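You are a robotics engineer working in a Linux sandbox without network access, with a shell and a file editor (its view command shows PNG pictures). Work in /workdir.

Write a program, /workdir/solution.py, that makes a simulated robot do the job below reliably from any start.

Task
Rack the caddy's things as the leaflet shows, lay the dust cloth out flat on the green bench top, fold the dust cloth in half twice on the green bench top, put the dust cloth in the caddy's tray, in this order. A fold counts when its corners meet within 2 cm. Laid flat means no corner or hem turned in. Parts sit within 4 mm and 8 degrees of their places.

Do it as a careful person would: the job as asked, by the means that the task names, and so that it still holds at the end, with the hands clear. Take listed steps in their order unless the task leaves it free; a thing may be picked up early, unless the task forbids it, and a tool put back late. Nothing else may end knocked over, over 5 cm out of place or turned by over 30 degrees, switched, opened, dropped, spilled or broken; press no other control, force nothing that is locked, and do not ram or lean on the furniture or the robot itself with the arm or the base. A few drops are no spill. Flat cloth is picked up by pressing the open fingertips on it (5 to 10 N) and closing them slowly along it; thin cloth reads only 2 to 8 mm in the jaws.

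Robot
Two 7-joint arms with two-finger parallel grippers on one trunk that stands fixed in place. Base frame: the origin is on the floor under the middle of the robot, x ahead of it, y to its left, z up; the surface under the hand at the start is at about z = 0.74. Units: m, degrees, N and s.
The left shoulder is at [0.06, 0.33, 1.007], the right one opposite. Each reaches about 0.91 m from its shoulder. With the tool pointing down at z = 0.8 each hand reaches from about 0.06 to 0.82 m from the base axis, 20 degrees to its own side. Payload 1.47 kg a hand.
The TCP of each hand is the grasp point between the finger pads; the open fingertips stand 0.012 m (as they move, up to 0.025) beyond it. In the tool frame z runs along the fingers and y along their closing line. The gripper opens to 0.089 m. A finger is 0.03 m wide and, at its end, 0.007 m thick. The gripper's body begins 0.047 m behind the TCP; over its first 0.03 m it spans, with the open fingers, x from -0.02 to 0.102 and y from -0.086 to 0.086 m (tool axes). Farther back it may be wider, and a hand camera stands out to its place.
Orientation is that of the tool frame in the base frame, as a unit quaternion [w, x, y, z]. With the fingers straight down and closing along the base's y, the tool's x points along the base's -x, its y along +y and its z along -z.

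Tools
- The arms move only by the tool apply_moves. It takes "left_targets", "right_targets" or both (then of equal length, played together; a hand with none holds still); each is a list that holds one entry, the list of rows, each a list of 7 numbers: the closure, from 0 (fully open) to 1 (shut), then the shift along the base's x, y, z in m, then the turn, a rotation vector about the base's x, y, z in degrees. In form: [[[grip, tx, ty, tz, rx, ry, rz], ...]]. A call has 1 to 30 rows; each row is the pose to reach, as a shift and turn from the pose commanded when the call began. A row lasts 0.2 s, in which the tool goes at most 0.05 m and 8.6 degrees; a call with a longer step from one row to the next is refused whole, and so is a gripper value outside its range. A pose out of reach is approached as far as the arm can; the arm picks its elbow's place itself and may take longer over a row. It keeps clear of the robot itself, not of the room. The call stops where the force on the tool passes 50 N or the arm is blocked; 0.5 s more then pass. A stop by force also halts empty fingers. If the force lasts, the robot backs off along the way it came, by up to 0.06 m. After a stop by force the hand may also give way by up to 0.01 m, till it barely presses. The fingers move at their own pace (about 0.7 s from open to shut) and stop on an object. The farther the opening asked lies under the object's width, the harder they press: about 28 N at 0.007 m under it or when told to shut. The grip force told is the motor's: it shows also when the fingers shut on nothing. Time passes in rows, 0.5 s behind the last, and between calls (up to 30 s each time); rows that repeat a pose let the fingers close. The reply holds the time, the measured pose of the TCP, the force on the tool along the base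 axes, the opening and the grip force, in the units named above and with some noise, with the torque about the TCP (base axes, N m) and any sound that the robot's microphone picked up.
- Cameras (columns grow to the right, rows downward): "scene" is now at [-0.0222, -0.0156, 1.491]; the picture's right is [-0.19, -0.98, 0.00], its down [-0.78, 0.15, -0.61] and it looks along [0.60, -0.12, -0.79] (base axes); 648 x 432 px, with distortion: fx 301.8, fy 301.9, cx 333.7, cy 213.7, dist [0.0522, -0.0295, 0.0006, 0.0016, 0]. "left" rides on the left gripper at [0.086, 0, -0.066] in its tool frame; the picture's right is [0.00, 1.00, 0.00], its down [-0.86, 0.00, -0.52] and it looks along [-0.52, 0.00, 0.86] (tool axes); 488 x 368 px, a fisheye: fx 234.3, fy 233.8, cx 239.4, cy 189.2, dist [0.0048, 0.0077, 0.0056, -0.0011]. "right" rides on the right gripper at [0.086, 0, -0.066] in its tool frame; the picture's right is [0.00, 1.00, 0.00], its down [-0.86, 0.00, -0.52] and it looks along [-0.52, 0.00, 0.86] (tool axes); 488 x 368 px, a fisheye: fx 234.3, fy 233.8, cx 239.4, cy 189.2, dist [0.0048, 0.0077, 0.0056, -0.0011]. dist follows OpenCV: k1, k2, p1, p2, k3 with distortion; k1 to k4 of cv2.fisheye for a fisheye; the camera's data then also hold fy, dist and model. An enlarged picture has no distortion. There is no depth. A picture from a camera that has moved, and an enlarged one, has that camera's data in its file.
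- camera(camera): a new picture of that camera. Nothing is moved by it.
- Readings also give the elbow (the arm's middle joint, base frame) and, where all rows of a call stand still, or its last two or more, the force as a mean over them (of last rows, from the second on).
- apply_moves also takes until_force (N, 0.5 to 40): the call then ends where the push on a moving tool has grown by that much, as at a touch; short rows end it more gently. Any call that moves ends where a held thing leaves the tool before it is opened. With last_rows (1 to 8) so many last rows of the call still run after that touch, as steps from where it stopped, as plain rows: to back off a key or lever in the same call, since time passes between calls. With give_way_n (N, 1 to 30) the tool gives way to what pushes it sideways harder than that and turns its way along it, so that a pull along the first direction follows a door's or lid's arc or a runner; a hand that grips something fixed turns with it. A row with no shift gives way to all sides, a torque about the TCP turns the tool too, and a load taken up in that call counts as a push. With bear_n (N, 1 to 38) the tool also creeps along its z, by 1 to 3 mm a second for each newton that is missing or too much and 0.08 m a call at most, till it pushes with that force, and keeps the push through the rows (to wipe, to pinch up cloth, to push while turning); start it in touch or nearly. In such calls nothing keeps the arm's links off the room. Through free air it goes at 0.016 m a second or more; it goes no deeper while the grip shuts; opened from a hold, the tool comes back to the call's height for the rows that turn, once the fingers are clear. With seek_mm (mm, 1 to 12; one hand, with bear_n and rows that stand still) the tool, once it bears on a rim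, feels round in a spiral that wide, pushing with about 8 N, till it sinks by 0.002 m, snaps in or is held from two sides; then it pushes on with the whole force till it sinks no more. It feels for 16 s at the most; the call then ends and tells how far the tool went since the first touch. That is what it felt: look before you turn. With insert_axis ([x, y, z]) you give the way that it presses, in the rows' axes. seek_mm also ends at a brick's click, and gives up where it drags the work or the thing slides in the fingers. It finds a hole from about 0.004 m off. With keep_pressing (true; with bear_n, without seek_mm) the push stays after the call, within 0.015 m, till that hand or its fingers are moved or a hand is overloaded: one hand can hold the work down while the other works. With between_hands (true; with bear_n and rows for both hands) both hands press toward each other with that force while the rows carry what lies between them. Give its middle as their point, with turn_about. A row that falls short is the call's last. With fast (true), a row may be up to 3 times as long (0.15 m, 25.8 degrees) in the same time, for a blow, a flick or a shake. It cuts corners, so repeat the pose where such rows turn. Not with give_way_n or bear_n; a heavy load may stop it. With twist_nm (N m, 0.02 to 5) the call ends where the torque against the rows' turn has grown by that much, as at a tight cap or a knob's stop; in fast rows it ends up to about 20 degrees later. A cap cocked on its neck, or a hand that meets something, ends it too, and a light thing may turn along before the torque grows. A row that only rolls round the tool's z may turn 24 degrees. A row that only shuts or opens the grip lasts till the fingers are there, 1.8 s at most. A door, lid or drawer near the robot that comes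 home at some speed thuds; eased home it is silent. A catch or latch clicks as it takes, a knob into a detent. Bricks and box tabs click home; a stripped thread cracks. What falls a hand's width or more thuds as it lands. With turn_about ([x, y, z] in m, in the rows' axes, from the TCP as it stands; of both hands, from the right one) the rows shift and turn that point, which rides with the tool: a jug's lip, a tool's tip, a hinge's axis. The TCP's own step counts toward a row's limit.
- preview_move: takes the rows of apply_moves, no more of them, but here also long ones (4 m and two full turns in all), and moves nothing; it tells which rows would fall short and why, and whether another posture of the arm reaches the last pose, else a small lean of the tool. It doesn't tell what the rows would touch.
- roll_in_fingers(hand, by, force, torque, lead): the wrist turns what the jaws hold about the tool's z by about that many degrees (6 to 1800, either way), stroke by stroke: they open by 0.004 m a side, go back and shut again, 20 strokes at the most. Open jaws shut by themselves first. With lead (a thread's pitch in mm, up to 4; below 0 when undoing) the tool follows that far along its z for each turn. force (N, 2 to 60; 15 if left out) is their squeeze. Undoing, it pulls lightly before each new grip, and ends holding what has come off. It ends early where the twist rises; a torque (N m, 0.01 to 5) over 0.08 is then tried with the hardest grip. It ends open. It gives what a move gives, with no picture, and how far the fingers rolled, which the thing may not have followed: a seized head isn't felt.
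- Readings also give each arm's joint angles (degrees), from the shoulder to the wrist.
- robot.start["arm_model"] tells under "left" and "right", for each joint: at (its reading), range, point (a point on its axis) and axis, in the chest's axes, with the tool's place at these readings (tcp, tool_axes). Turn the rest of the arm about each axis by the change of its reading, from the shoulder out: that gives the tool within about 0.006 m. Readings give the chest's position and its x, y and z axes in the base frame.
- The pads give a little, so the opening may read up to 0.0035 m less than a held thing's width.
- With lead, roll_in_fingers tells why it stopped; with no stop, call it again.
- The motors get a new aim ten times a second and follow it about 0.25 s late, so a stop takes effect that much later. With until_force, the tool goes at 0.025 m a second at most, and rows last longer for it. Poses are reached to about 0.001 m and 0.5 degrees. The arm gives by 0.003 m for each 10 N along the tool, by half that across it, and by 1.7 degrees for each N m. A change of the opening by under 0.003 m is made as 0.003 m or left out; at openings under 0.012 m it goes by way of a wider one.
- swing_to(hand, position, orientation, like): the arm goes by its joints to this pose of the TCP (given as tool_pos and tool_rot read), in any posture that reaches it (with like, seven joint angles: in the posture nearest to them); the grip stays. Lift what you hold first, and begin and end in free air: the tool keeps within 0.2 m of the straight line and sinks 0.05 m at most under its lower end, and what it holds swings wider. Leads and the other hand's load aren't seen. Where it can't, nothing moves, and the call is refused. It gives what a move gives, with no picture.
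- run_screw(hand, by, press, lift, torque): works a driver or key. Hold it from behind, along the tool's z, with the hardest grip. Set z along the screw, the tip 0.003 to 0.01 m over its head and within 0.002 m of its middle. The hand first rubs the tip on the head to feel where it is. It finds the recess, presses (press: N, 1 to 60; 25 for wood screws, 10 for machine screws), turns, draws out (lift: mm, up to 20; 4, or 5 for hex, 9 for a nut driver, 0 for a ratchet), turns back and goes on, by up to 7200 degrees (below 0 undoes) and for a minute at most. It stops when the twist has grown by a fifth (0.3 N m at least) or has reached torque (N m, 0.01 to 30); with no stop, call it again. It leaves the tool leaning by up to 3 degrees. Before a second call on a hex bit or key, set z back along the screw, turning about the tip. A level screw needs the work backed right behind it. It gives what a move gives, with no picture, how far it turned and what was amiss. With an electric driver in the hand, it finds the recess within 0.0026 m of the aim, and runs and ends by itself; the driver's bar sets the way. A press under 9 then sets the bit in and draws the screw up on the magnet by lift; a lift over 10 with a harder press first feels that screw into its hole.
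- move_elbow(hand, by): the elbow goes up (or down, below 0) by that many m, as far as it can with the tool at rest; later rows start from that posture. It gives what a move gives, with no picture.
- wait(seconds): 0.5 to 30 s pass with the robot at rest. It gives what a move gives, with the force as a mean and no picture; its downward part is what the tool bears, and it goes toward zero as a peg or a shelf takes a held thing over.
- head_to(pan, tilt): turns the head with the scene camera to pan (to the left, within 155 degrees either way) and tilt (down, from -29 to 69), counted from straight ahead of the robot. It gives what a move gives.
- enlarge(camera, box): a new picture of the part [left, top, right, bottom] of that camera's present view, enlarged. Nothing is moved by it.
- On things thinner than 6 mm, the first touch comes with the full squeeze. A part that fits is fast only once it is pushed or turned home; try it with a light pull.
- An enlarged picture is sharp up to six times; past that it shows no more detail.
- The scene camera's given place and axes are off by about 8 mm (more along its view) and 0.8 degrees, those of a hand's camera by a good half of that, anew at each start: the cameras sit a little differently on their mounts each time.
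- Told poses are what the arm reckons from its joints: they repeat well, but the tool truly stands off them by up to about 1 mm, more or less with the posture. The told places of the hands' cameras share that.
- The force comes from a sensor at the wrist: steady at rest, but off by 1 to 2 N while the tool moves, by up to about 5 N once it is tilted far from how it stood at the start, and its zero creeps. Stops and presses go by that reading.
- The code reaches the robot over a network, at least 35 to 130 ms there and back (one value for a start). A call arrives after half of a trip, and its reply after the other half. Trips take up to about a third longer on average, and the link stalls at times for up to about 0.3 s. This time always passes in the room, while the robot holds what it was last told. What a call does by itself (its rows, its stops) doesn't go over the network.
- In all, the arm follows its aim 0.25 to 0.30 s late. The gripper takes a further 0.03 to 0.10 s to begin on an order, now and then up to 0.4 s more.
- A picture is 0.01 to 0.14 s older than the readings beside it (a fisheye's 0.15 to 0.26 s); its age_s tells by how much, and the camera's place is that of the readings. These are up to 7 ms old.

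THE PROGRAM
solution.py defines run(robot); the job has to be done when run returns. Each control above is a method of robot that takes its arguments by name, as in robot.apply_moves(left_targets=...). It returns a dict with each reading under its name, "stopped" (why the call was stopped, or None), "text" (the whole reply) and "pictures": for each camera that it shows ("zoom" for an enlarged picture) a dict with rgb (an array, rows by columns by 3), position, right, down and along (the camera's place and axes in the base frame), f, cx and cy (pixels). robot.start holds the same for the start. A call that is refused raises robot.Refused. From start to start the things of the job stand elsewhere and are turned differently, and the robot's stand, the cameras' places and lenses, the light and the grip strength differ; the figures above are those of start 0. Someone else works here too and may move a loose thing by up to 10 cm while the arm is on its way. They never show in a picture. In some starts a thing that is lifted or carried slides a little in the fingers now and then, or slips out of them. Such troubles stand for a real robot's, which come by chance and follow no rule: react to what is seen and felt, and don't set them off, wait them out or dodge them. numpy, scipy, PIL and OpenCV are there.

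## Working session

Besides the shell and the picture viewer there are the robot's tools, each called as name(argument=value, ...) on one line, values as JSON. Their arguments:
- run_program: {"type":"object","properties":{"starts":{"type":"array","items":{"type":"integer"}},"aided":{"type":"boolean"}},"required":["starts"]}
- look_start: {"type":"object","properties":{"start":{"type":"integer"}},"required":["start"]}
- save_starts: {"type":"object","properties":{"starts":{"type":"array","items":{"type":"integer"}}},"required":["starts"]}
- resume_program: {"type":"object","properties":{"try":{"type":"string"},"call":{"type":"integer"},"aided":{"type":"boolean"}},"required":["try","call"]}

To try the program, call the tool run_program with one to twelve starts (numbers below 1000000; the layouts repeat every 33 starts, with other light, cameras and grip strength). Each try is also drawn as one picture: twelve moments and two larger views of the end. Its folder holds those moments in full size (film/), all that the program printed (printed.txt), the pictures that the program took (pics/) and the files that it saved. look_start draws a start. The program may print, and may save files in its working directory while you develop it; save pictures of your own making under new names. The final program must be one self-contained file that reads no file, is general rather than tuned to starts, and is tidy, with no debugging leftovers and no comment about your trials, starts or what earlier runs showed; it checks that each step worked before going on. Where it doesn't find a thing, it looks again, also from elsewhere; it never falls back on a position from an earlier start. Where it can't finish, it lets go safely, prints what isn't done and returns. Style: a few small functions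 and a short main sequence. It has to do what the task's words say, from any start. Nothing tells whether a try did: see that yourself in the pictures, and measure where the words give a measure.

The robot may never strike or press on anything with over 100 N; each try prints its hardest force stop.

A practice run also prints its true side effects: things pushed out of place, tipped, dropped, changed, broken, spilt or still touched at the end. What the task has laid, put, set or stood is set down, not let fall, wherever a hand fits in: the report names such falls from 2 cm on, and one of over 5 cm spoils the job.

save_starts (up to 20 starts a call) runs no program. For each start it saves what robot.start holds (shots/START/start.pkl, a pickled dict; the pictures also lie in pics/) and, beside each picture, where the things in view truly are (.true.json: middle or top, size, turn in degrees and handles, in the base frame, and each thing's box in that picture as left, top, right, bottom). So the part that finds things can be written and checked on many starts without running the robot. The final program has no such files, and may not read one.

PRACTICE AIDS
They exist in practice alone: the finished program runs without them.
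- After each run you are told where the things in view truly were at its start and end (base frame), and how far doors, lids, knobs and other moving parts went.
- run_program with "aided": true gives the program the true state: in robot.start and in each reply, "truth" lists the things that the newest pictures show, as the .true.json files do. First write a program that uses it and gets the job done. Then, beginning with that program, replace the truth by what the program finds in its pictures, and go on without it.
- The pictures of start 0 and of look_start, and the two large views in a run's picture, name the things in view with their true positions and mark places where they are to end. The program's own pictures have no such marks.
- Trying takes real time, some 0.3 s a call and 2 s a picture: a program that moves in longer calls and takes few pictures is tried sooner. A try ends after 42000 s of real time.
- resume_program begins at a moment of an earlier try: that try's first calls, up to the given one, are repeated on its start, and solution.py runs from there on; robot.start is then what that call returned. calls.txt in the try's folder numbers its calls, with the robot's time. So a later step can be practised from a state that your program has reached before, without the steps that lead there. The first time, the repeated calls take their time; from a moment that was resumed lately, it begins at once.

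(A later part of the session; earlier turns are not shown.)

```bash
cd /workdir; dev/py st8.py 034,035,036,037 | cut -c1-150; cat dev/debug.py | head -120
```

```text
034/264 B S 3,10 4,6 F -2,2 : 3,9 -2,9 5,-5 =10 | I -81,69 : -1,11 -1,12 2,-7 =12 z [1 3 3 7] H11
034/269 B S 4,10 2,6 F -4,-1 : 4,10 4,10 10,0 =17 | I -86,63 : 0,11 5,23 7,-11 =24 z [1 2 1 8] H22
034/273 B S 1,10 1,4 F 0,6 : 1,10 -3,1 9,5 =12 | I -81,72 : -2,9 0,7 10,6 =16 z [3 7 6 7] H18
034/280 B S 3,11 1,5 F -2,5 : 3,11 -4,0 8,5 =15 | I -87,74 : -1,12 -2,6 4,4 =12 z [ 1  3  3 10] H12
034/285 B S 1,11 0,1 F 0,5 : 1,11 4,4 5,7 =15 | I -87,66 : -3,12 4,13 -1,5 =18 z [1 4 5 6] H18
034/291 B S 1,9 2,3 F -1,11 : 2,8 -3,-5 10,5 =15 | I -86,73 : 0,10 1,0 7,4 =11 z [1 3 4 6] H11
034/267 H S 2,11 1,4 F -1,5 : 2,11 -1,4 9,0 =11 | I -81,68 : 1,13 0,6 8,-4 =15 z [1 4 4 8] H14
034/271 H S 2,9 2,1 F 0,5 : 3,9 0,4 9,6 =14 | I -82,70 : 0,7 1,8 7,7 =17 z [1 4 4 6] H18
034/276 H S 4,9 1,4 F -3,3 : 5,9 -5,-2 7,0 =15 | I -82,74 : 3,6 -3,4 5,-5 =9 z [1 3 4 6] H9
034/282 H S 3,8 1,4 F -3,3 : 3,8 -6,1 10,4 =12 | I -80,67 : 0,9 -4,3 8,10 =14 z [1 3 4 4] H14
034/289 H S 6,10 4,0 F -2,3 : 6,10 -4,-1 13,7 =18 | I -85,80 : 5,8 0,4 14,9 =19 z [1 2 2 5] H19
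034/294 H S 3,9 2,3 F -2,3 : 3,8 -3,3 7,7 =12 | I -89,68 : -1,9 0,9 1,7 =16 z [1 3 2 3] H16
035/397 0 S 1,10 2,3 F -1,2 : 1,9 -3,5 5,5 =11 | I -83,68 : -3,11 -1,8 5,6 =15 z [1 3 3 5] H15
035/398 0 S 3,12 1,3 F -2,3 : 3,12 -5,4 9,4 =16 | I -83,68 : -1,15 -4,7 5,6 =15 z [1 3 4 5] H14
035/400 0 S 0,10 0,3 F -5,1 : 0,10 1,4 7,8 =15 | I -88,70 : -4,9 0,8 2,7 =15 z [1 4 3 4] H16
035/402 0 S 3,11 3,4 F -3,7 : 3,11 -3,0 9,4 =13 | I -82,75 : 1,11 -1,0 4,4 =12 z [1 3 4 6] H12
035/404 0 S 1,7 3,0 F -3,0 : 1,7 1,1 9,7 =14 | I -85,69 : -3,5 2,7 7,6 =16 z [1 3 3 6] H17
035/406 0 S 2,8 5,1 F -4,2 : 3,8 -3,0 11,6 =14 | I -85,79 : 0,7 -2,8 9,5 =15 z [1 3 3 5] H15
035/407 0 S 3,11 3,5 F -8,-5 : 1,11 5,16 11,-2 =21 | I -87,59 : -2,12 2,23 11,-4 =23 z [1 3 1 6] H23
035/409 0 S 0,9 0,1 F -1,-3 : 0,9 7,9 3,2 =15 | I -85,69 : -2,8 8,17 4,-2 =20 z [1 3 1 8] H22
035/410 0 S 3,9 1,3 F -4,-1 : 4,10 -4,2 11,-1 =12 | I -76,75 : 3,11 2,23 2,-14 =23 z [1 3 1 8] H23
035/411 0 S 5,10 2,5 F -6,-4 : 4,11 3,10 7,3 =17 | I -102,73 : -4,12 6,15 4,2 =20 z [1 4 2 5] H21
035/413 0 S 3,9 2,1 F -2,1 : 2,10 -4,-2 11,6 =16 | I -83,73 : 1,9 0,4 13,5 =16 z [1 3 5 7] H16
035/415 0 S 3,9 -1,3 F -2,3 : 3,10 -11,2 6,5 =16 | I -72,70 : 0,11 -11,0 7,11 =16 z [1 4 5 6] H16
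036/429 P S 2,9 3,4 F -4,4 : 2,9 -7,2 5,0 =12 | I -84,66 : -3,11 -3,3 0,2 =12 z [3 6 9 9] H12
036/440 P S 1,9 1,3 F -1,1 : 2,9 1,3 8,6 =13 | I -83,72 : -3,7 1,12 5,5 =18 z [1 3 2 1] H20
036/442 P S 4,11 0,4 F -4,2 : 4,11 0,2 5,3 =12 | I -87,71 : -1,12 1,4 1,4 =12 z [1 3 3 6] H13
036/444 P S 3,10 4,3 F -3,0 : 3,10 -3,3 12,1 =12 | I -85,72 : 1,14 -2,8 9,1 =14 z [1 3 3 7] H14
036/451 P S 3,11 1,4 F -4,2 : 2,10 -3,5 8,5 =13 | I -86,67 : -2,12 -2,10 4,7 =17 z [1 4 3 6] H17
036/458 P S 3,8 0,0 F -4,1 : 2,8 0,2 8,8 =13 | I -84,66 : -2,10 3,11 8,8 =22 z [1 4 3 2] H23
036/434 Q S 3,9 2,4 F -3,-1 : 3,10 5,11 7,-1 =17 | I -88,58 : -2,16 1,20 6,-5 =20 z [1 4 2 6] H19
036/441 Q S 3,10 2,6 F -5,2 : 4,10 -4,14 4,-4 =15 | I -84,64 : -1,12 -6,17 3,-7 =18 z [2 6 3 7] H19
036/443 Q S 0,9 -1,1 F -4,1 : 0,9 0,4 6,5 =13 | I -81,71 : -2,9 0,10 4,7 =18 z [1 4 4 8] H18
036/449 Q S 3,11 2,5 F -1,4 : 3,10 -3,1 8,3 =13 | I -86,68 : -1,14 0,6 4,6 =14 z [1 3 3 7] H15
036/455 Q S 2,12 5,1 F -3,1 : 1,12 0,9 8,5 =16 | I -83,68 : -3,10 1,11 9,5 =20 z [ 7 11  5  5] H22
036/461 Q S 3,9 2,1 F -7,2 : 3,9 -2,5 8,5 =13 | I -83,65 : 0,10 -1,9 8,6 =17 z [1 4 2 3] H16
037/474 L S 3,10 -1,3 F -1,4 : 4,11 -5,-9 8,5 =24 | I -81,73 : 2,10 -2,-6 8,5 =17 z [1 4 6 9] H16
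037/477 L S 1,9 4,1 F 0,2 : 1,9 -1,1 8,6 =11 | I -82,72 : -2,10 2,3 8,7 =15 z [1 3 5 8] H14
037/486 L S 1,10 0,2 F -4,1 : 1,10 -10,5 7,5 =12 | I -81,76 : -1,10 -8,4 4,4 =10 z [1 3 4 7] H11
037/493 L S 2,8 3,3 F -3,2 : 2,9 -3,-2 7,7 =16 | I -82,75 : -1,10 -1,2 3,7 =10 z [1 3 5 6] H11
037/467 N S 2,8 2,2 F 0,1 : 1,8 -1,1 6,6 =9 | I -88,68 : -1,12 2,5 3,7 =13 z [1 3 3 5] H13
037/475 N S 2,8 1,2 F -1,1 : 2,9 -5,-2 7,1 =13 | I -83,71 : 0,11 -2,6 3,-1 =11 z [1 3 4 6] H11
037/481 N S 2,10 1,2 F -4,1 : 2,10 -6,-2 11,9 =15 | I -80,70 : 1,9 -3,0 10,11 =15 z [1 3 5 5] H15
037/488 N S 2,10 2,6 F -2,5 : 3,9 -6,-4 8,0 =16 | I -83,72 : -1,8 -2,3 4,-2 =10 z [1 3 4 7] H10
037/473 S S 4,11 5,6 F -3,-1 : 3,12 -6,4 13,5 =14 | I -88,71 : -2,11 -2,12 10,3 =17 z [1 3 2 4] H18
037/476 S S 9,24 -19,22 F 6,15 : 12,22 19,14 -3,-24 =37 | I -104,44 : -1,25 15,32 1,-30 =37 z [ 7  1  2 23] H37
037/485 S S 3,10 2,6 F 0,-1 : 3,11 6,9 2,-3 =11 | I -86,76 : -1,9 2,10 3,-6 =10 z [1 3 3 7] H10
037/490 S S 3,7 0,0 F -3,2 : 3,7 -2,-2 7,6 =12 | I -83,74 : -1,8 1,2 6,7 =12 z [1 3 4 6] H12
0 F 12 [ 2.1  9.8 -1.3  4.2  8.2  3.9 14.9] [1.4 1.3 4.7 4.9 2.6 2.9 2.6]
0 I 12 [-1.2 10.1  0.1 10.   6.1  2.7 17.2] [2.1 2.5 4.6 7.5 3.3 6.3 3.4]
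B F 6 [ 2.3  9.8 -0.7  3.2  7.8  2.8 14. ] [1.1 1.1 3.3 5.2 2.1 4.1 2.6]
B I 6 [-1.2 10.8  1.2 10.2  4.8  0.2 15.7] [1.1 1.1 2.5 7.2 3.6 6.6 4.4]
H F 6 [ 3.7  9.2 -3.2  1.5  9.2  4.  13.7] [1.4 1.1 2.1 2.4 2.  3.  2.4]
H I 6 [ 1.3  8.7 -1.   5.7  7.2  4.  14.9] [2.1 2.2 1.8 2.2 3.9 6.1 3.3]
L F 4 [ 2.   9.8 -4.8 -1.2  7.5  5.8 15.8] [1.2 0.8 3.3 5.1 0.5 0.8 5. ]
L I 4 [-0.5 10.  -2.2  0.8  5.8  5.8 13.2] [1.5 0.  3.6 4.  2.3 1.3 3. ]
N F 4 [ 2.   9.  -4.5 -1.8  8.   4.  13.4] [0.7 0.7 2.1 1.8 1.9 3.7 2.4]
N I 4 [-0.2 10.  -1.2  3.5  5.   3.8 12.2] [0.8 1.6 1.9 2.3 2.9 5.4 2. ]
P F 6 [ 2.5  9.5 -2.   2.8  7.7  3.8 12.7] [0.8 1.  2.7 1.1 2.4 2.8 0.7]
P I 6 [-1.7 11.  -0.3  8.   4.5  4.5 15.9] [1.4 2.2 2.1 3.4 3.3 2.5 3.6]
Q F 6 [ 2.3 10.  -0.7  7.3  6.8  2.2 14.4] [1.4 1.  2.9 4.4 1.5 3.5 1.6]
Q I 6 [-1.5 11.8 -0.8 12.2  5.7  2.  17.8] [1.  2.5 2.4 4.8 2.2 5.7 2. ]
S F 4 [ 5.2 13.   4.2  6.2  4.8 -4.  18.8] [ 3.9  5.5  9.5  5.9  5.9 12.1 10.5]
S I 4 [-1.2 13.2  4.  14.   5.  -6.5 18.9] [ 0.4  6.9  6.5 11.   3.4 14.4 10.5]


import os,sys
np.set_printoptions(suppress=True,precision=4,linewidth=200)
START=int('0'+''.join(c for c in os.getcwd().split('start')[-1].split('_')[0] if c.isdigit()))
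X0=[0]; SCORES=[]
def note(*a): print(*[round(float(x),4) if isinstance(x,(float,np.floating)) else x for x in a])
def _log(s,tag='',hands=('right',)):
    r=s.readings; print(f"{tag} t={r['t']}",*[f"{h[0]}:{np.round(s.pose(h)[:3],4).tolist()} {np.round(s.pose(h)[3:6]).tolist()} F{r[h+'_contact_force']} T{r[h+'_torque']} w{r[h+'_gripper_width']} g{r[h+'_grip_force']}" for h in hands],r.get('sound',''))
def _true(s,n): return [t for t in s.readings.get('truth',[]) if t['name']==n]
def _items(s): return [t for t in s.readings.get('truth',[]) if any(w in t['name'] for w in('pot','tape','sleeve','sponge')) and 'goal' not in t['name']]
def _audit(s,sv):
    print('survey t',s.readings['t'],'racked',len(sv.racked),'loose',len(sv.loose),sv.frame)
    T=_true(s,"caddy's tray")
    if T:
        f=np.r_[T[0]['top'][:2],T[0]['yaw']]; print('  cerr',((sv.frame-f)[:2]*1000).round(1),round(wrap(sv.frame[2]-f[2]),1),'items',' '.join(f"{t['name'][:2]}{tuple(int(round(x)) for x in turned(t['centre'][:2]-f[:2],-f[2])*1000)}".replace(' ','')+(f"T{t['tilt']}z{round((t['centre'][2]-.746)*1000)}" if t['tilt']>3 else "") for t in sorted(_items(s),key=lambda t:t['name'])))
        for th,sp in sv.loose.items():
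            c=[t for t in _items(s) if all(w in t['name'] for w in th.name.split())]
            e=min([distance(t['centre'][:2],sp[:2]) for t in c],default=9)
            if e>0.006: print('NOTE WRONG',th.name,round(e,4))
def _corners(s,tag):
    T=_true(s,'dust cloth')
    if T:
        C=np.array(T[0]['own_corners']); x0=X0[0]
        print(' ',tag,'true',((C-[x0,0,.74])*1000).round().astype(int).tolist(),'top',T[0]['top_z'],'open',T[0]['lies_open'],'spread',round(1000*max(distance(a[:2],b[:2]) for a in C for b in C)))
def _seen(s,o):
    print('seen t',s.readings['t'],'c',((o.centre-[X0[0],0])*1000).round(),'size',(o.size*1000).round(),'yaw',round(o.yaw,1),'area',round(o.area/CLOTH**2,3),'dent',round(o.dent()*1000)); _corners(s,'')
def _tray(s,tag):
    T=_true(s,'dust cloth'); K=_true(s,"caddy's tray")
    if T and K:
        C=np.array(T[0]['own_corners']); L=np.c_[turned(C[:,:2]-K[0]['top'][:2],-K[0]['yaw']),C[:,2]-.746]
        print(tag,'t',s.readings['t'],'true',(L*1000).round().astype(int).tolist(),'top',T[0]['top_z'],'open',T[0]['lies_open'],'spread',round(1000*max(distance(a,b) for a in C for b in C)))
def after(name,owner=None):
    def deco(hook):
        old=getattr(owner,name) if owner else globals()[name]
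        def wrapped(*a,**k):
            try: r=old(*a,**k)
            except Failed as e:
                if not hasattr(e,'told'): e.told=1; print('FAILED in',name,e)
                raise
            hook(r,*a,**k); return r
        setattr(owner,name,wrapped) if owner else globals().__setitem__(name,wrapped)
    return deco
RIG=[0]
@after('__init__',Rig)
def _(r,s,robot):
    RIG[0]=s
    if '/runs/' in os.getcwd(): sys.stdout=open('log.txt','w',buffering=1)
    note('VARIANT',globals().get('VARIANT',0)); T=_true(s,'green bench top'); X0[0]=T[0]['top'][0]-.32 if T else 0
@after('call',Rig)
def _(r,s,tool,**k):
    if r.get('stopped') and 'as much as' not in r['stopped']: print('STOPPED',r['stopped'][:120])
@after('move',Rig)
def _(r,s,paths,*a,**k):
    if not k.get('until_force') and not k.get('bear_n'):
        for h,p in paths.items():
            p=Pose(*np.atleast_2d(p)[-1]); q=s.pose(h); e=distance(p[:3],q[:3]); t=np.degrees((p.rotation*q.rotation.inv()).magnitude())
            if e>0.008 or t>2: print('SHORT',h,sys._getframe(2).f_code.co_name,np.round(p,3),round(e,3),round(t),s.readings[h+'_joint angles'])
@after('__init__',Survey)
def _(r,sv,*a): _audit(RIG[0],sv)
@after('calibrate')
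def _(r,s,g): note('mount',s.mounts['right']*1000)
@after('take')
def _(r,s,thing,sv): _log(s,f'take {thing.name} {r}')
@after('insert')
def _(r,s,thing,seat): _log(s,'insert ok' if r else 'PUT BACK' if s.holds('right',thing.width) else 'LOST')
@after('rack_things')
def _(r,s,sv,e): note('RACKED',s.readings['t'])
@after('clear_zone')
def _(r,s,sv,e): note('zone',*r[0],'true',X0[0])
@after('nearest_obstacle')
def _(r,v,z): note('nudged' if r[0]<=z.edge+CLOTH+.017 else 'foot',r-[X0[0],0])
@after('pinch')
def _(r,s,holds,gap): _log(s,'pinched',holds)
@after('hang_and_lay')
def _(r,s,z): note('taut')
@after('see_cloth')
def _(r,s,z): _seen(s,r)
@after('spread_cloth')
def _(r,s,z): note('FLAT')
@after('see_strip')
def _(r,s,z): note('strip',np.r_[r.centre-[X0[0],0],r.yaw],'size',(r.size*1000).round(),'corners',*(((r.corner(NEAR,k)-[X0[0],0])*1000).round() for k in (1,-1))); _corners(s,'peek')
@after('grip_hem')
def _(r,s,hand,hold): _log(s,'hem',[hand])
@after('see_packet')
def _(r,s,z): _seen(s,r)
@after('fold_twice')
def _(r,s,z,o): note('FOLD2')
@after('draw_to_edge')
def _(r,s,z): note('PUSHED')
@after('stow_packet')
def _(r,s,z,sv): _tray(s,'INTRAY')
@after('set_down')
def _(r,s): note('NOTE set down')
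_run=run
def run(robot):
    _run(robot); s=RIG[0]; s.view('scene'); _tray(s,'HOME')
def peek(s,xy,r,z=0.76):
    if not hasattr(s,'head'): s.head=s.view('scene')
    X=np.r_[xy,z]; u,v=s.head.pixels(X); k=302*r/distance(X,s.head.position)
    s.call('enlarge',camera='scene',box=[int(max(0,u-1.5*k)),int(max(0,v-k)),int(min(648,u+1.5*k)),int(min(432,v+k))]); _corners(s,'peek')

def closeup(s,xy,r):
    u,v=s.view('right').pixels(np.r_[xy,.745]); u=np.clip(u,r,488-r); v=np.clip(v,r,368-r)
    with suppress(Failed): s.call('enlarge',camera='right',box=[int(u-r),int(v-r),int(u+r),int(v+r)])
@after('fold_twice')
def _(r,s,z,o): closeup(s,r.centre,70)
@after('stow_packet')
def _(r,s,z,sv): closeup(s,r.frame[:2],80)
```

```bash
cd /workdir; ls runs/047_start1024 runs/047_start1024/film | head -40; ls runs/047_start1024/pics | wc -l; cat dev/st9.py; dev/py st9.py 044,045 | cut -c1-220 | tail -40
```

```text
runs/047_start1024:
calls.txt
film
film.png
pics
printed.txt
solution.py

runs/047_start1024/film:
00_0s.png
01_23s.png
02_45s.png
03_77s.png
04_109s.png
05_141s.png
06_169s.png
07_212s.png
08_248s.png
09_310s.png
10_389s.png
11_467s.png
94
import sys,glob,re,json,numpy as np
g=lambda l:np.array(json.loads(re.search(r'true (\[\[.*?\]\])',l)[1]),float)
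A=[]
for run in sys.argv[1].split(','):
  for d in sorted(glob.glob(f'/workdir/runs/{run}_start*')):
    L=open(d+'/log.txt').read().split('\n')
    if 'FOLD2' not in L: continue
    y=float([l for l in L if l.startswith('zone')][0].split()[2])*1000
    last=lambda tag:g([l for l in L[:L.index(tag)] if ' true [[' in l][-1])-[0,y,0]
    b=[k for k,l in enumerate(L) if l.startswith('strip')][0]; S=g([l for l in L[b:] if ' true [[' in l][0])-[0,y,0]
    A.append([last('FLAT'),S,last('FOLD2'),last('PUSHED')])
A=np.array(A); np.set_printoptions(suppress=True,precision=1,linewidth=200)
for k,n in enumerate(['FLAT','S','F','P']): print(n,A[:,k].mean(0).round(1).tolist(),'\n   sd',A[:,k].std(0).round(1).tolist())
FLAT [[348.7, 170.3, 1.0], [6.6, 160.0, 1.0], [9.2, -174.6, 1.0], [349.8, -168.4, 1.3]] 
   sd [[2.7, 1.7, 0.0], [2.6, 3.0, 0.0], [2.0, 3.1, 0.2], [2.0, 1.8, 0.6]]
S [[14.2, 191.3, 1.0], [11.9, 181.3, 2.6], [-27.4, -151.4, -2.7], [-26.4, -147.8, -5.8]] 
   sd [[1.8, 1.6, 0.0], [1.5, 2.0, 0.5], [2.9, 2.1, 2.2], [2.6, 1.7, 2.6]]
F [[15.8, 194.1, 1.0], [13.2, 184.4, 2.8], [19.0, 191.1, 3.6], [19.9, 194.2, 5.9]] 
   sd [[3.3, 3.3, 0.0], [3.1, 3.6, 0.4], [10.1, 5.6, 1.6], [10.1, 4.5, 1.6]]
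P [[-19.9, 191.3, -2.7], [-22.2, 181.5, -0.2], [-17.2, 189.4, 2.5], [-17.6, 192.5, 5.5]] 
   sd [[3.4, 3.7, 2.8], [3.2, 4.3, 1.8], [6.6, 5.3, 2.4], [6.6, 4.7, 1.8]]
```

```bash
cd /workdir; cat > dev/l.py <<'E'
import sys,glob,re,json,numpy as np
np.set_printoptions(suppress=True,precision=1,linewidth=200)
g=lambda l:np.array(json.loads(re.search(r'true (\[\[.*?\]\])',l)[1]),float)
A=[];N=[]
for run in '034,035,036,037,044,045'.split(','):
  for d in sorted(glob.glob(f'/workdir/runs/{run}_start*')):
    L=open(d+'/log.txt').read().split('\n')
    if 'FOLD2' not in L: continue
    y=float([l for l in L if l.startswith('zone')][0].split()[2])*1000
    t=max(k for k,l in enumerate(L) if l=='taut')
    first=g([l for l in L[t:] if ' true [[' in l][0])-[0,y,0]
    last=lambda tag:g([l for l in L[:L.index(tag)] if ' true [[' in l][-1])-[0,y,0]
    b=[k for k,l in enumerate(L) if l.startswith('strip')][0]; S=g([l for l in L[b:] if ' true [[' in l][0])-[0,y,0]
    A.append([first,last('FLAT'),S]);N.append(run+'/'+d.split('start')[1])
A=np.array(A)
for k,n in enumerate(['LAID','FLAT','S']): print(n,A[:,k].mean(0).round(1).tolist(),'\n   sd',A[:,k].std(0).round(1).tolist())
F=A[:,1];S=A[:,2]
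shear=(F[:,0,1]+F[:,3,1]-F[:,1,1]-F[:,2,1])/2
rot=(F[:,2,0]+F[:,3,0]-F[:,1,0]-F[:,0,0])/2
true=shear-rot
sa=(S[:,0,1]-S[:,1,1]); sb=S[:,3,1]-S[:,2,1]
ok=(sa<15)&(sb<12)
for n,v in(('shear',shear),('rot',rot),('true',true)):
  print(n,v.mean().round(1),v.std().round(1),'a',np.polyfit(v[ok],sa[ok],1).round(2),np.corrcoef(v[ok],sa[ok])[0,1].round(2),'b',np.polyfit(v[ok],sb[ok],1).round(2),np.corrcoef(v[ok],sb[ok])[0,1].round(2))
o=np.argsort(true)
for k in list(o[:8])+list(o[-5:]): print(N[k],shear[k],rot[k],'a',sa[k],'b',sb[k],'near',F[k,1,1]-F[k,2,1])
E
dev/py l.py
```

```text
LAID [[260.7, 170.4, 1.0], [-12.9, 160.3, -70.3], [-19.1, -163.7, -72.1], [254.8, -170.2, 1.3]] 
   sd [[2.7, 8.9, 0.0], [1.6, 4.5, 2.5], [5.8, 5.7, 8.9], [9.2, 8.7, 0.6]]
FLAT [[348.6, 170.2, 1.0], [6.7, 160.2, 1.0], [9.1, -174.6, 1.1], [349.7, -168.2, 1.3]] 
   sd [[2.9, 1.8, 0.0], [2.8, 3.5, 0.0], [2.2, 3.6, 0.3], [1.9, 1.9, 0.6]]
S [[14.1, 191.3, 1.0], [11.6, 181.3, 2.7], [-27.6, -151.4, -2.5], [-26.4, -147.9, -5.5]] 
   sd [[2.4, 1.9, 0.0], [2.1, 2.3, 0.5], [2.9, 2.5, 2.0], [2.8, 2.2, 2.4]]
shear 8.2 3.5 a [0.1 8.6] 0.35 b [0.2 1.5] 0.38
rot 1.8 3.1 a [0.1 9.6] 0.14 b [0.1 3.1] 0.09
true 6.4 1.8 a [0.3 7.7] 0.43 b [ 0.6 -0.5] 0.56
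045/529 1.5 -1.0 a 8.0 b 0.0 near 333.0
037/490 -0.5 -3.0 a 7.0 b 0.0 near 333.0
036/443 4.5 1.5 a 9.0 b 1.0 near 335.0
045/551 13.0 10.0 a 10.0 b 2.0 near 333.0
045/541 7.0 3.5 a 8.0 b 1.0 near 334.0
037/467 5.0 1.5 a 8.0 b 2.0 near 336.0
035/404 6.5 2.5 a 7.0 b 0.0 near 335.0
034/285 7.0 3.0 a 11.0 b 1.0 near 333.0
045/536 15.0 6.0 a 8.0 b 4.0 near 337.0
035/407 14.0 5.0 a 11.0 b 5.0 near 337.0
037/488 8.0 -1.0 a 10.0 b 6.0 near 336.0
035/397 6.0 -3.5 a 10.0 b 3.0 near 335.0
044/526 11.0 0.5 a 15.0 b 7.0 near 333.0
```

```bash
cd /workdir; cat > dev/l.py <<'E'
import sys,glob,re,json,numpy as np
g=lambda l:np.array(json.loads(re.search(r'true (\[\[.*?\]\])',l)[1]),float)
f=lambda v:'%d,%d'%tuple(np.round(v[:2]))
for run in sys.argv[1].split(','):
  for d in sorted(glob.glob(f'/workdir/runs/{run}_start*')):
    L=open(d+'/log.txt').read().split('\n')
    o=[]
    for l in L:
      m=re.match(r'\s*K (\w+)',l)
      if m and 'true' in l and m[1]!='laid':
        C=g(l); 
        if m[1] in('strip','grip'): o.append(f'{m[1]} b{f(C[3]-C[2])}')
        elif m[1] in ('s1','free','pushed'): o.append(f'{m[1]} t{f(C[2]-C[1])} b{f(C[3]-C[2])}')
        else: o.append(f'{m[1]} {f(C[2]-C[1])} {f(C[3]-C[2])}')
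    print(d[-3:],L[0][8:],' | '.join(o))
E
dev/py l.py 044,045; grep -c . runs/044_start*/log.txt | head -3; sed -n 1,200p dev/m_044.py
```

```text
495 0 strip b1,4 | grip b3,4 | s1 t10,2 b4,0 | free t10,4 b-4,9 | pushed t10,5 b-5,9 | grip2 8,5 -5,8 | lifted 3,6 1,7
497 0 strip b0,3 | grip b1,4 | s1 t4,-10 b3,2 | free t-3,5 b-1,-2 | pushed t-4,5 b-2,-3 | grip2 -2,7 -4,-5 | lifted 0,6 0,-5
500 0 strip b2,5 | grip b4,4 | s1 t9,2 b5,-1 | free t4,17 b3,-6 | pushed t1,17 b2,-5 | grip2 0,18 1,-6 | lifted 0,18 2,-6
504 0 strip b1,3 | grip b2,4 | s1 t7,2 b4,1 | free t1,8 b2,3 | pushed t11,16 b1,4 | grip2 8,19 -1,3 | lifted 3,19 2,3
507 0 strip b2,5 | grip b3,4 | s1 t5,-9 b4,0 | free t-1,-3 b5,6 | pushed t2,-1 b4,7 | grip2 2,1 2,7 | lifted 2,2 3,6
509 0 strip b0,2 | grip b0,1 | s1 t11,-7 b3,4 | free t-1,7 b3,0 | pushed t0,13 b-1,-5 | grip2 0,23 1,-10 | lifted 0,24 2,-11
511 0 strip b3,3 | grip b1,3 | s1 t11,-5 b3,2 | free t3,1 b3,4 | pushed t5,5 b3,5 | grip2 5,6 2,5 | lifted 2,6 2,5
513 0 strip b-1,2 | grip b2,2 | s1 t11,-2 b4,3 | free t9,-3 b-4,12 | pushed t17,8 b-2,11 | grip2 13,11 1,10 | lifted 5,11 4,11
516 0 strip b3,4 | grip b3,3 | s1 t4,-8 b5,1 | free t-5,-3 b5,3 | pushed t-1,-2 b3,5 | grip2 -1,-1 1,3 | lifted 1,-1 1,3
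519 0 strip b0,2 | grip b2,3 | s1 t10,-8 b4,2 | free t5,1 b6,6 | pushed t2,2 b3,8 | grip2 2,1 3,10 | lifted 1,1 3,9
522 0 strip b1,4 | grip b1,4 | s1 t8,-3 b4,2 | free t-2,9 b5,1 | pushed t-5,7 b2,4 | grip2 -5,6 2,5 | lifted 0,7 1,4
526 0 strip b1,7 | grip b3,7 | s1 t11,5 b3,-2 | free t2,11 b5,0 | pushed t3,15 b3,4 | grip2 2,16 2,3 | lifted 1,16 1,4
529 C strip b0,0 | grip b2,2 | s1 t10,3 b4,2 | free t8,0 b-9,8 | opened 8,0 -6,7 | pushed t7,2 b-7,7 | grip2 5,2 -6,6 | lifted 2,2 1,6
532 D strip b2,6 | grip b4,4 | s1 t8,3 b5,0 | free t2,4 b-3,4 | opened 8,6 -3,4 | pushed t7,6 b-3,4 | grip2 5,8 -3,3 | lifted 3,7 1,4
536 C strip b4,4 | grip b6,3 | s1 t7,1 b6,0 | free t0,4 b5,3 | opened 3,7 5,3 | pushed t3,8 b4,4 | grip2 2,10 2,2 | lifted 1,9 2,3
537 D strip b4,2 | grip b4,2 | s1 t10,1 b5,2 | free t4,-7 b0,10 | opened 4,-5 -1,9 | pushed t5,1 b-1,10 | grip2 3,2 -1,9 | lifted 2,3 1,9
541 C strip b1,1 | grip b4,1 | s1 t8,1 b5,3 | free t3,1 b-3,7 | opened 3,1 -3,7 | pushed t2,1 b-4,7 | grip2 1,2 -3,5 | lifted 2,2 0,6
542 D strip b1,1 | grip b1,-1 | s1 t9,-10 b4,6 | free t-2,10 b3,-1 | opened -1,10 2,-2 | pushed t-2,11 b1,-2 | grip2 3,13 2,0 | lifted 2,14 2,0
546 C strip b-7,8 | grip b-1,7 | s1 t17,11 b0,-2 | free t21,27 b-11,-8 | opened 21,27 -14,-10 | pushed t18,29 b-14,-11 | grip2 7,29 -7,-10 | lifted -8,26 10,-7
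548 D strip b3,4 | grip b4,4 | s1 t8,0 b5,1 | free t1,3 b4,6 | opened 33,16 5,5 | pushed t32,25 b3,5 | grip2 25,27 3,6 | lifted 2,25 8,-2
551 C strip b0,2 | grip b2,1 | s1 t3,-14 b4,4 | free t-8,-2 b3,1 | opened -8,-2 3,1 | pushed t-8,-2 b2,0 | grip2 -7,-2 1,-1 | lifted -2,-1 1,-1
554 D strip b2,5 | grip b4,5 | s1 t15,1 b5,0 | free t1,7 b8,-1 | opened 1,8 8,-2 | pushed t4,16 b4,-6 | grip2 3,19 1,-8 | lifted 1,18 2,-8
557 C strip b1,5 | grip b1,4 | s1 t13,0 b2,1 | free t5,5 b-3,5 | opened 6,5 -3,5 | pushed t6,5 b-4,4 | grip2 3,5 -3,4 | lifted 2,5 1,4
559 D strip b1,4 | grip b3,4 | s1 t6,-4 b4,1 | free t2,-2 b-4,9 | opened 3,-2 -1,9 | pushed t3,-2 b0,10 | grip2 2,-1 0,9 | lifted 2,-1 2,8
runs/044_start495/log.txt:77
runs/044_start497/log.txt:77
runs/044_start500/log.txt:76

def look(rig,tag):
    rig.call('enlarge',camera='scene',box=[100,100,548,400]); _corners(rig,'K '+tag)
_gh=grip_hem
def grip_hem(rig,hand,hold):
    _corners(rig,'K pushed' if hand=='right' else 'K strip')
    _gh(rig,hand,hold); look(rig,'grip2' if hand=='right' else 'grip')
_fh=free_hem
def free_hem(rig,*a): rig.view('left'); _corners(rig,'K s1'); _fh(rig,*a); rig.view('left'); _corners(rig,'K free')
_cc=check_cloth_held
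def check_cloth_held(rig,hands):
    who=sys._getframe(1).f_code.co_name
    if who=='lay_packet': rig.view('right'); _tray(rig,'K laid')
    if who=='lift_packet': look(rig,'lifted')
    _cc(rig,hands)
```

```bash
cd /workdir; cat dev/cu.py; dev/py cu.py 035 407,409,402,413
```

```text
"""cu.py RUN starts: close-ups of the packet on the bench and in the tray"""
import cv2,numpy as np,glob,sys,json
a=[];b=[]
for s in sys.argv[2].split(','):
    P=[p for p in sorted(glob.glob(f'/workdir/runs/{sys.argv[1]}_start{s}/pics/*_zoom.png')) if json.load(open(p[:-3]+'json'))['f']>550 and cv2.imread(p).shape[1]<600]
    for r,p in zip((a,b),P[-2:]): r.append(cv2.putText(cv2.resize(cv2.imread(p),(320,320),interpolation=cv2.INTER_AREA),s,(4,22),0,.8,(255,255,255),2))
cv2.imwrite('/tmp/a.png',np.vstack([np.hstack(a),np.hstack(b)]))
```

View /tmp/a.png

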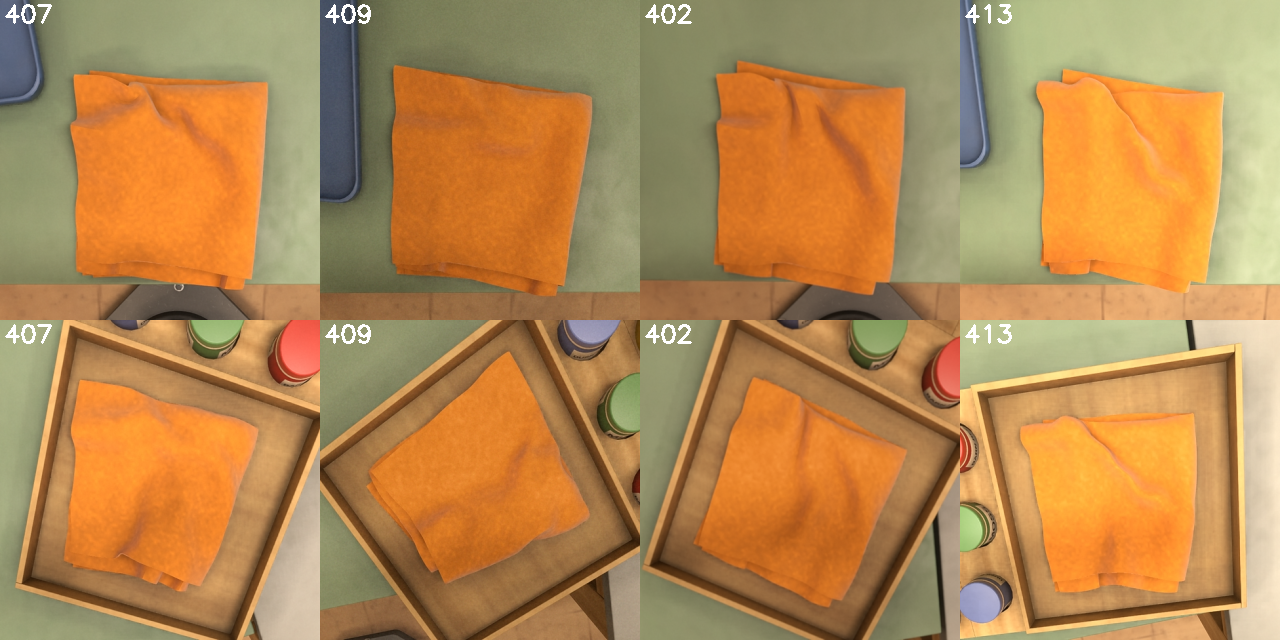

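```bash
cd /workdir; cat > dev/l.py <<'E'
import cv2,numpy as np,glob,sys,json
a=[];b=[]
for s in sys.argv[2].split(','):
    P=sorted(glob.glob(f'/workdir/runs/{sys.argv[1]}_start{s}/pics/*_zoom.png'))
    out=[]
    for p in P:
        im=cv2.imread(p); h=cv2.cvtColor(im,cv2.COLOR_BGR2HSV)
        m=((h[...,0]>8)&(h[...,0]<22)&(h[...,1]>185)&(h[...,2]>120)).astype(np.uint8)
        m=cv2.morphologyEx(m,cv2.MORPH_OPEN,np.ones((9,9)))
        n,l,st,c=cv2.connectedComponentsWithStats(m)
        if n<2: continue
        k=1+st[1:,4].argmax(); out.append((p,im,c[k],st[k]))
    print(s,[(o[0].split('/')[-1][:3],int(o[3][4]**.5)) for o in out[-9:]])
    sel=[o for o in out if o[3][4]>2500][-int(sys.argv[3]):]
    col=[]
    for p,im,c,st in sel:
        r=int(.62*max(st[2],st[3])); c=(st[0]+st[2]/2,st[1]+st[3]/2)
        col.append(cv2.putText(cv2.resize(cv2.getRectSubPix(im,(2*r,2*r),c),(330,330),interpolation=cv2.INTER_CUBIC),s+' '+p.split('/')[-1][:3],(4,22),0,.7,(255,255,255),2))
    a.append(np.hstack(col))
cv2.imwrite('/tmp/a.png',np.vstack(a))
E
dev/py l.py 047 1024,1038,1048 4
```

```text
1024 [('167', 49), ('170', 32), ('194', 154), ('206', 189), ('222', 135), ('240', 94), ('244', 94), ('252', 91), ('268', 88)]
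1038 [('173', 57), ('176', 102), ('200', 153), ('212', 189), ('228', 133), ('246', 92), ('250', 92), ('258', 90), ('273', 91)]
1048 [('192', 31), ('215', 151), ('228', 179), ('240', 184), ('255', 129), ('273', 88), ('277', 88), ('285', 85), ('300', 88)]
```

View /tmp/a.png

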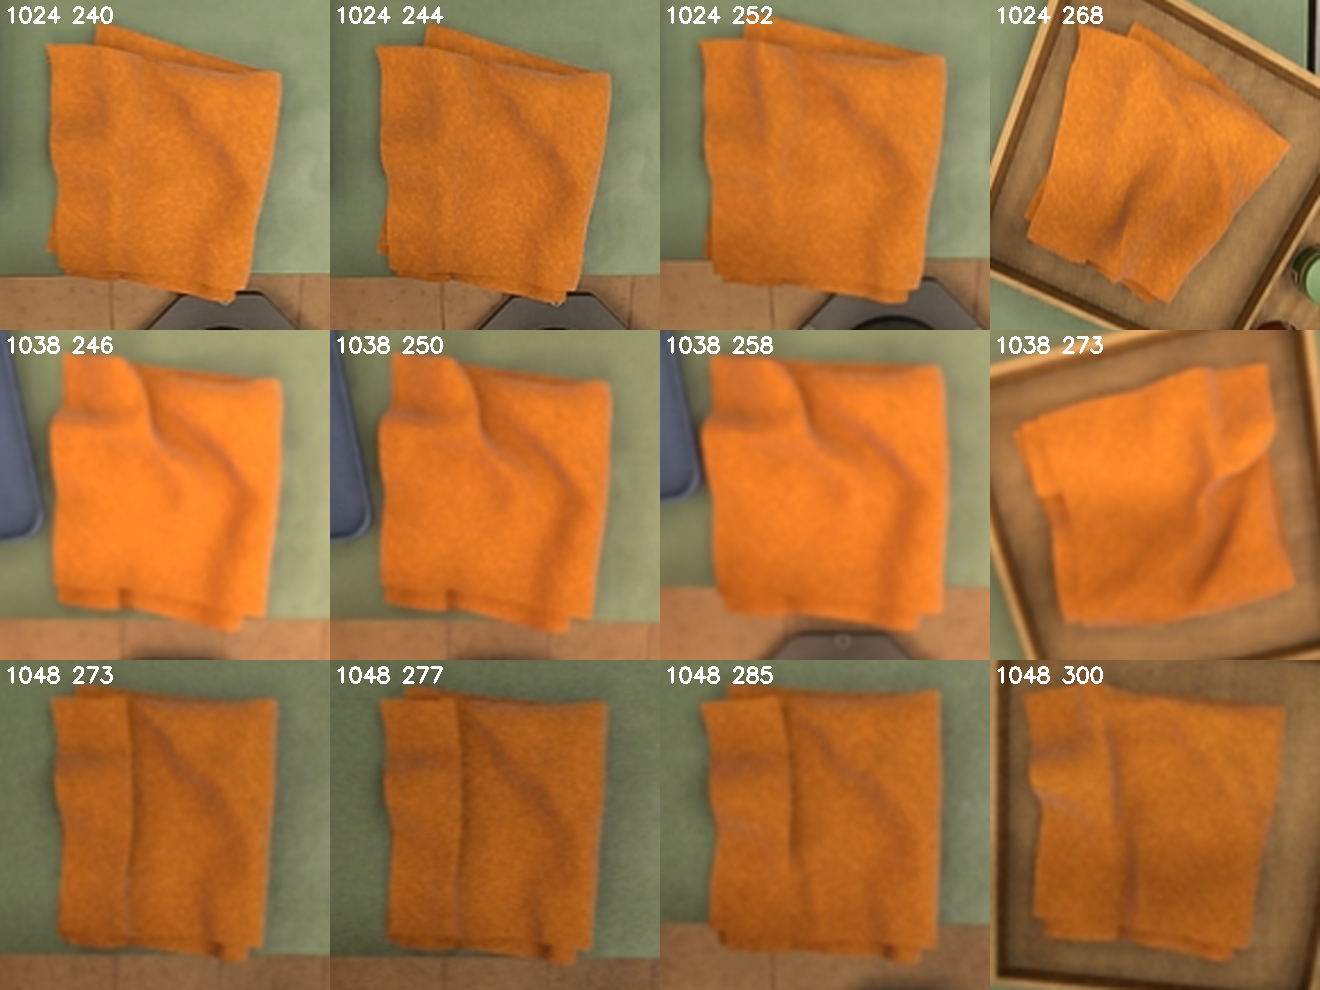

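```bash
cd /workdir/dev; for f in f_cloth_019.py f_cloth_021.py f_cloth_025.py; do echo == $f; grep -A1 '^def ' $f | grep -v '^--' | grep -E '^def|"""' | tail -n +12 | cut -c1-140; done; for r in 008 010 012 014 015 016 017 018; do d=$(ls -d ../runs/${r}_* | head -1); echo $r $(ls -d ../runs/${r}_* | wc -l) $(grep -o '^def [a-z_0-9]*' $d/solution.py | cut -c5- | grep -iE 'fold|pinch|packet|hem|stow|tray' | tr '\n' ' '); done
```

```text
== f_cloth_019.py
    """A pose with both fingertips on the plane z, leaning only in the plane between the fingers."""
def touch_down(rig, holds, gap):
def pinch(rig, holds, gap=0.012):
    """Pinches the cloth up with these hands, wider and harder with one that missed it."""
def corner_holds(outline, end, z):
    """Pinches at the two corners of the outline's near or far hem."""
def hang_and_lay(rig, zone):
    """Hangs the cloth taut from its held corners and lays it toward the robot.
def draw_in(rig, zone, outline):
    """Draws the spread cloth wholly onto the bench with a fingertip on each far corner."""
def spread_cloth(rig, zone, holds):
    """Lays the cloth out flat; gives its outline."""
def fold_once(rig, zone, outline):
    """Lifts the cloth by its middle line and lays it to the left, its near end jutting over the edge."""
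def free_crease(rig, hands):
def grip_hem(rig, holds):
    """Comes up under the hem that juts over the edge and shuts on its faces, ending in these poses."""
def free_hem(rig, hands, back):
    """Opens the upper fingers and draws the lower ones out from under the hem."""
def fold_again(rig, zone):
    """Takes the strip by its near end, draws it up over the edge, and folds that end back onto the other."""
def push_to_edge(rig, zone, packet):
    """Pushes the folded cloth by its crease till its near side juts over the edge."""
def lift_packet(rig, zone, packet):
    """Takes the folded cloth by its four hems; gives the hold's place along them."""
def lay_packet(rig, centre, yaw, floor):
    """Lays the hanging packet round this centre, its crease toward yaw."""
== f_cloth_021.py
    """A pose with both fingertips on the plane z, turned from yaw no more than reaching it takes."""
def touch_down(rig, holds, gap):
def pinch(rig, holds, gap=0.012):
    """Pinches the cloth up with these hands, wider and harder with one that missed it."""
def push_back_leaflet(rig, zone):
    """Nudges the leaflet's stand back where it leaves the cloth no room."""
def corner_holds(outline, z):
    """Pinches at the two corners of the outline's near hem."""
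def hang_and_lay(rig, zone):
    """Hangs the cloth taut from its held corners and lays it toward the robot.
def draw_in(rig, outline, places):
    """Draws the spread cloth along with a fingertip on each far corner, till these are at their places."""
def spread_cloth(rig, zone, holds):
    """Lays the cloth out flat; gives its outline."""
def fold_once(rig, zone, outline):
    """Lifts the cloth by its middle line and lays it away from the robot, the right corners jutting over the edge.
def free_crease(rig, hand):
    """Lets a pinched crease go and strokes it down."""
def grip_hem(rig, hand, zone, y):
    """Comes up under the hems that jut over the edge and shuts on their faces."""
def free_hem(rig, hand, back):
    """Opens the upper finger and draws the lower one out from under the hems."""
def fold_again(rig, zone, strip):
    """Turns the right half of the strip over onto its left half, by its hems and its crease."""
def push_to_edge(rig, zone, packet):
    """Pushes the folded cloth by its creases till its hems jut over the edge."""
def lift_packet(rig, zone, packet):
    """Takes the folded cloth by its four hems."""
def lay_packet(rig, caddy):
    """Lays the hanging packet in the middle of the caddy's tray, with the rack not behind the hand."""
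== f_cloth_025.py
def pressing(hand, xy, z, yaw, width, lean=0):
    """A pose with both fingertips on the plane z, turned from yaw no more than reaching it takes."""
def touch_down(rig, holds, gap):
def pinch(rig, holds, gap=0.012):
    """Pinches the cloth up with these hands, wider and harder with one that missed it."""
def push_back_leaflet(rig, zone):
    """Nudges the leaflet's stand back where it leaves the cloth no room."""
def corner_holds(outline, z):
    """Pinches at the two corners of the outline's near hem."""
def hang_and_lay(rig, zone):
    """Hangs the cloth taut from its held corners and lays it toward the robot.
def draw_in(rig, outline, places):
    """Draws the spread cloth along with a fingertip on each far corner, till these are at their places."""
def spread_cloth(rig, zone, holds):
    """Lays the cloth out flat; gives its outline."""
def fold_once(rig, zone, outline):
    """Lifts the cloth by its middle line and lays it away from the robot, the right corners jutting over the edge.
def free_crease(rig, hand):
    """Lets a pinched crease go and strokes it down."""
def grip_hem(rig, hand, zone, y):
    """Comes up under the hems that jut over the edge and shuts on their faces."""
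def free_hem(rig, hand, back):
    """Opens the upper finger and draws the lower one out from under the hems."""
def fold_again(rig, zone, strip):
    """Turns the right half of the strip over onto its left half, by its hems and its crease."""
def even_up(rig, zone, packet):
def push_to_edge(rig, zone, packet):
    """Pushes the folded cloth by its creases till its corners jut over the edge; gives the y of a hold on them."""
def lift_packet(rig, zone, y):
    """Takes the folded cloth by its four corners."""
def lay_packet(rig, caddy):
    """Lays the hanging packet in the middle of the caddy's tray, with the rack not behind the hand."""
008 6 pinch fold_mid fold_over fold2_mid fold2_over
010 6 pinch from_tray fold1 fold2
012 6 pinch from_tray fold1 unpinch fold2
014 6 pinch from_tray fold1 unpinch fold2 fold2 fold1
015 12 pinch from_tray fold1 unpinch fold2 fold2 fold1 fold1 by_hem
016 12
017 12
018 12
```

```bash
cd /workdir; d=$(ls -d runs/008_* | head -1); awk '/^def fold2_mid/,/^def fold2_over/' $d/solution.py | cut -c1-170 | head -30; for d in runs/008_* runs/010_*; do echo == $d; tail -n 7 $d/printed.txt | cut -c1-210; done | head -70; awk '/^def even_up/,/^def push_to_edge/' dev/f_cloth_025.py
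```

```text
def fold2_mid(g,C,c,fold,w,release,two=False):
    l,r,a,n=rect(C,fold);m=(l+r)/2+n*0.07
    ps={'left':tip_pose('left',m,0.744,heading(n),w)}
    goto(g,**ps);pinch(g,**ps);lay(g,ps,a,0.15,release);aside(g,['left'])
    return look(g,c,'fold2')
def fold2_over(g,C,c,fold,w):
== runs/008_start1
== runs/008_start10
== runs/008_start43
== runs/008_start5
== runs/008_start6
== runs/008_start7
== runs/010_start10
== runs/010_start14
    todo=pinch(g,gap=gap,force=force,**ps)
  File "solution.py", line 122, in pinch
    g.move(**{h:P(g.at(h),dz=0.03,w=0) for h in ps},step=0.015); g.log('lift',ps)
    ~~~~~~^^^^^^^^^^^^^^^^^^^^^^^^^^^^^^^^^^^^^^^^^^^^^^^^^^^^^
  File "solution.py", line 64, in move
    i=int(r['stopped'].split()[1]); rest=np.array((part+rows)[min(i,len(part)-1):])
ValueError: invalid literal for int() with base 10: 'in'
== runs/010_start21
    todo=pinch(g,gap=gap,force=force,**ps)
  File "solution.py", line 122, in pinch
    g.move(**{h:P(g.at(h),dz=0.03,w=0) for h in ps},step=0.015); g.log('lift',ps)
    ~~~~~~^^^^^^^^^^^^^^^^^^^^^^^^^^^^^^^^^^^^^^^^^^^^^^^^^^^^^
  File "solution.py", line 64, in move
    i=int(r['stopped'].split()[1]); rest=np.array((part+rows)[min(i,len(part)-1):])
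ValueError: invalid literal for int() with base 10: 'in'
== runs/010_start25
== runs/010_start28
== runs/010_start6
def even_up(rig, zone, packet):
    corner = packet.corner(NEAR, 1) + (0.015, -0.02)
    u, v = rig.view("right").pixels(np.r_[corner, 0.745])
    rig.view("right", [int(u - 52), int(v - 39), int(u + 52), int(v + 39)])
    rig.peek(corner, 0.05, 0.745)
    C = np.array(rig.true('dust cloth')[0]['own_corners'])[:, :2]
    shift = C[:3].mean(axis=0) - C[3]; shift[0] = min(shift[0], -0.007); note('drag', shift * 1000)
    hold = in_reach("right", Pose(*C[3] + (0.025, -0.028), BENCH_Z + 0.008, 90, 10, 0, 0), AWAY, 0.06)
    touch_down(rig, {"right": hold}, 0.015)
    rig.move(poses(rig, ["right"]), rest=2, bear_n=DRAG)
    rig.move({"right": rig.pose("right").moved(shift)}, step=0.004, bear_n=DRAG); rig.log('dragged')
    rig.move({"right": rig.pose("right").moved(up=0.04)}, step=0.015)
    return see_packet(rig, zone)


def push_to_edge(rig, zone, packet):
```

```bash
cd /workdir; cat > dev/l.py <<'E'
import sys,glob,re,json,numpy as np
for run in sys.argv[1].split(','):
  o=[]
  for d in sorted(glob.glob(f'/workdir/runs/{run}_start*')):
    L=open(d+'/log.txt').read().split('\n')
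    if 'FOLD2' not in L: continue
    l=[l for l in L[:L.index('FOLD2')] if l.startswith('seen')][-1]
    t=[l for l in L[:L.index('FOLD2')] if ' true [[' in l][-1]
    o.append(d[-3:]+L[0][8:]+re.search(r'size \[(.*?)\]',l)[1].replace('.','').replace(' ','x')+' h%d'%round(1000*(float(re.search(r'top (\S+)',t)[1])-.74)))
  print(run,' | '.join(o))
E
dev/py l.py 034,035,036,037,044,045; grep -h '^strip' runs/037_*/log.txt | cut -c1-120 | head -4
```

```text
034 264B169x164 h24 | 267H169x147 h27 | 269B166x160 h25 | 271H165x161 h28 | 273B166x156 h28 | 276H170x164 h25 | 280B165x158 h28 | 282H170x150 h28 | 285B164x159 h29 | 289H167x159 h27 | 291B166x163 h30 | 294H165x161 h29
035 3970170x161 h29 | 3980168x159 h27 | 4000163x160 h29 | 4020170x156 h30 | 4040161x159 h29 | 4060165x160 h29 | 4070166x161 h27 | 4090165x164 h25 | 4100169x158 h27 | 4110164x161 h28 | 4130167x157 h25 | 4150174x153 h27
036 429P167x156 h27 | 434Q165x160 h24 | 440P163x160 h28 | 441Q169x169 h24 | 442P165x158 h28 | 443Q164x160 h28 | 444P168x155 h28 | 449Q166x158 h28 | 451P167x158 h26 | 455Q163x168 h26 | 458P165x161 h28 | 461Q167x163 h26
037 467N167x159 h30 | 473S167x159 h30 | 474L166x156 h28 | 475N170x164 h24 | 476S165x168 h28 | 477L170x157 h30 | 481N171x151 h29 | 485S164x162 h26 | 486L171x160 h27 | 488N169x162 h26 | 490S167x157 h28 | 493L167x161 h30
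044 4950169x161 h26 | 4970170x164 h27 | 5000167x166 h24 | 5040164x161 h31 | 5070164x158 h29 | 5090164x164 h23 | 5110165x160 h26 | 5130166x164 h24 | 5160165x158 h27 | 5190168x149 h28 | 5220171x154 h26 | 5260168x151 h27
045 529C171x158 h33 | 532D168x161 h33 | 536C167x161 h31 | 537D169x159 h29 | 541C172x160 h28 | 542D169x163 h32 | 546C168x169 h25 | 548D175x163 h31 | 551C170x162 h27 | 554D169x157 h24 | 557C171x161 h26 | 559D171x159 h26
strip [ 0.0693 -0.0206 -9.5366] size [166. 336.] corners [ 13. 164.] [ -30. -204.]
strip [ 0.0633 -0.1172 -7.5709] size [162. 331.] corners [13. 65.] [ -43. -294.]
strip [ 0.076  -0.152  -8.7462] size [163. 334.] corners [25. 33.] [ -26. -340.]
strip [ 0.0712 -0.0498 -7.6175] size [166. 338.] corners [ 21. 138.] [ -28. -231.]
```

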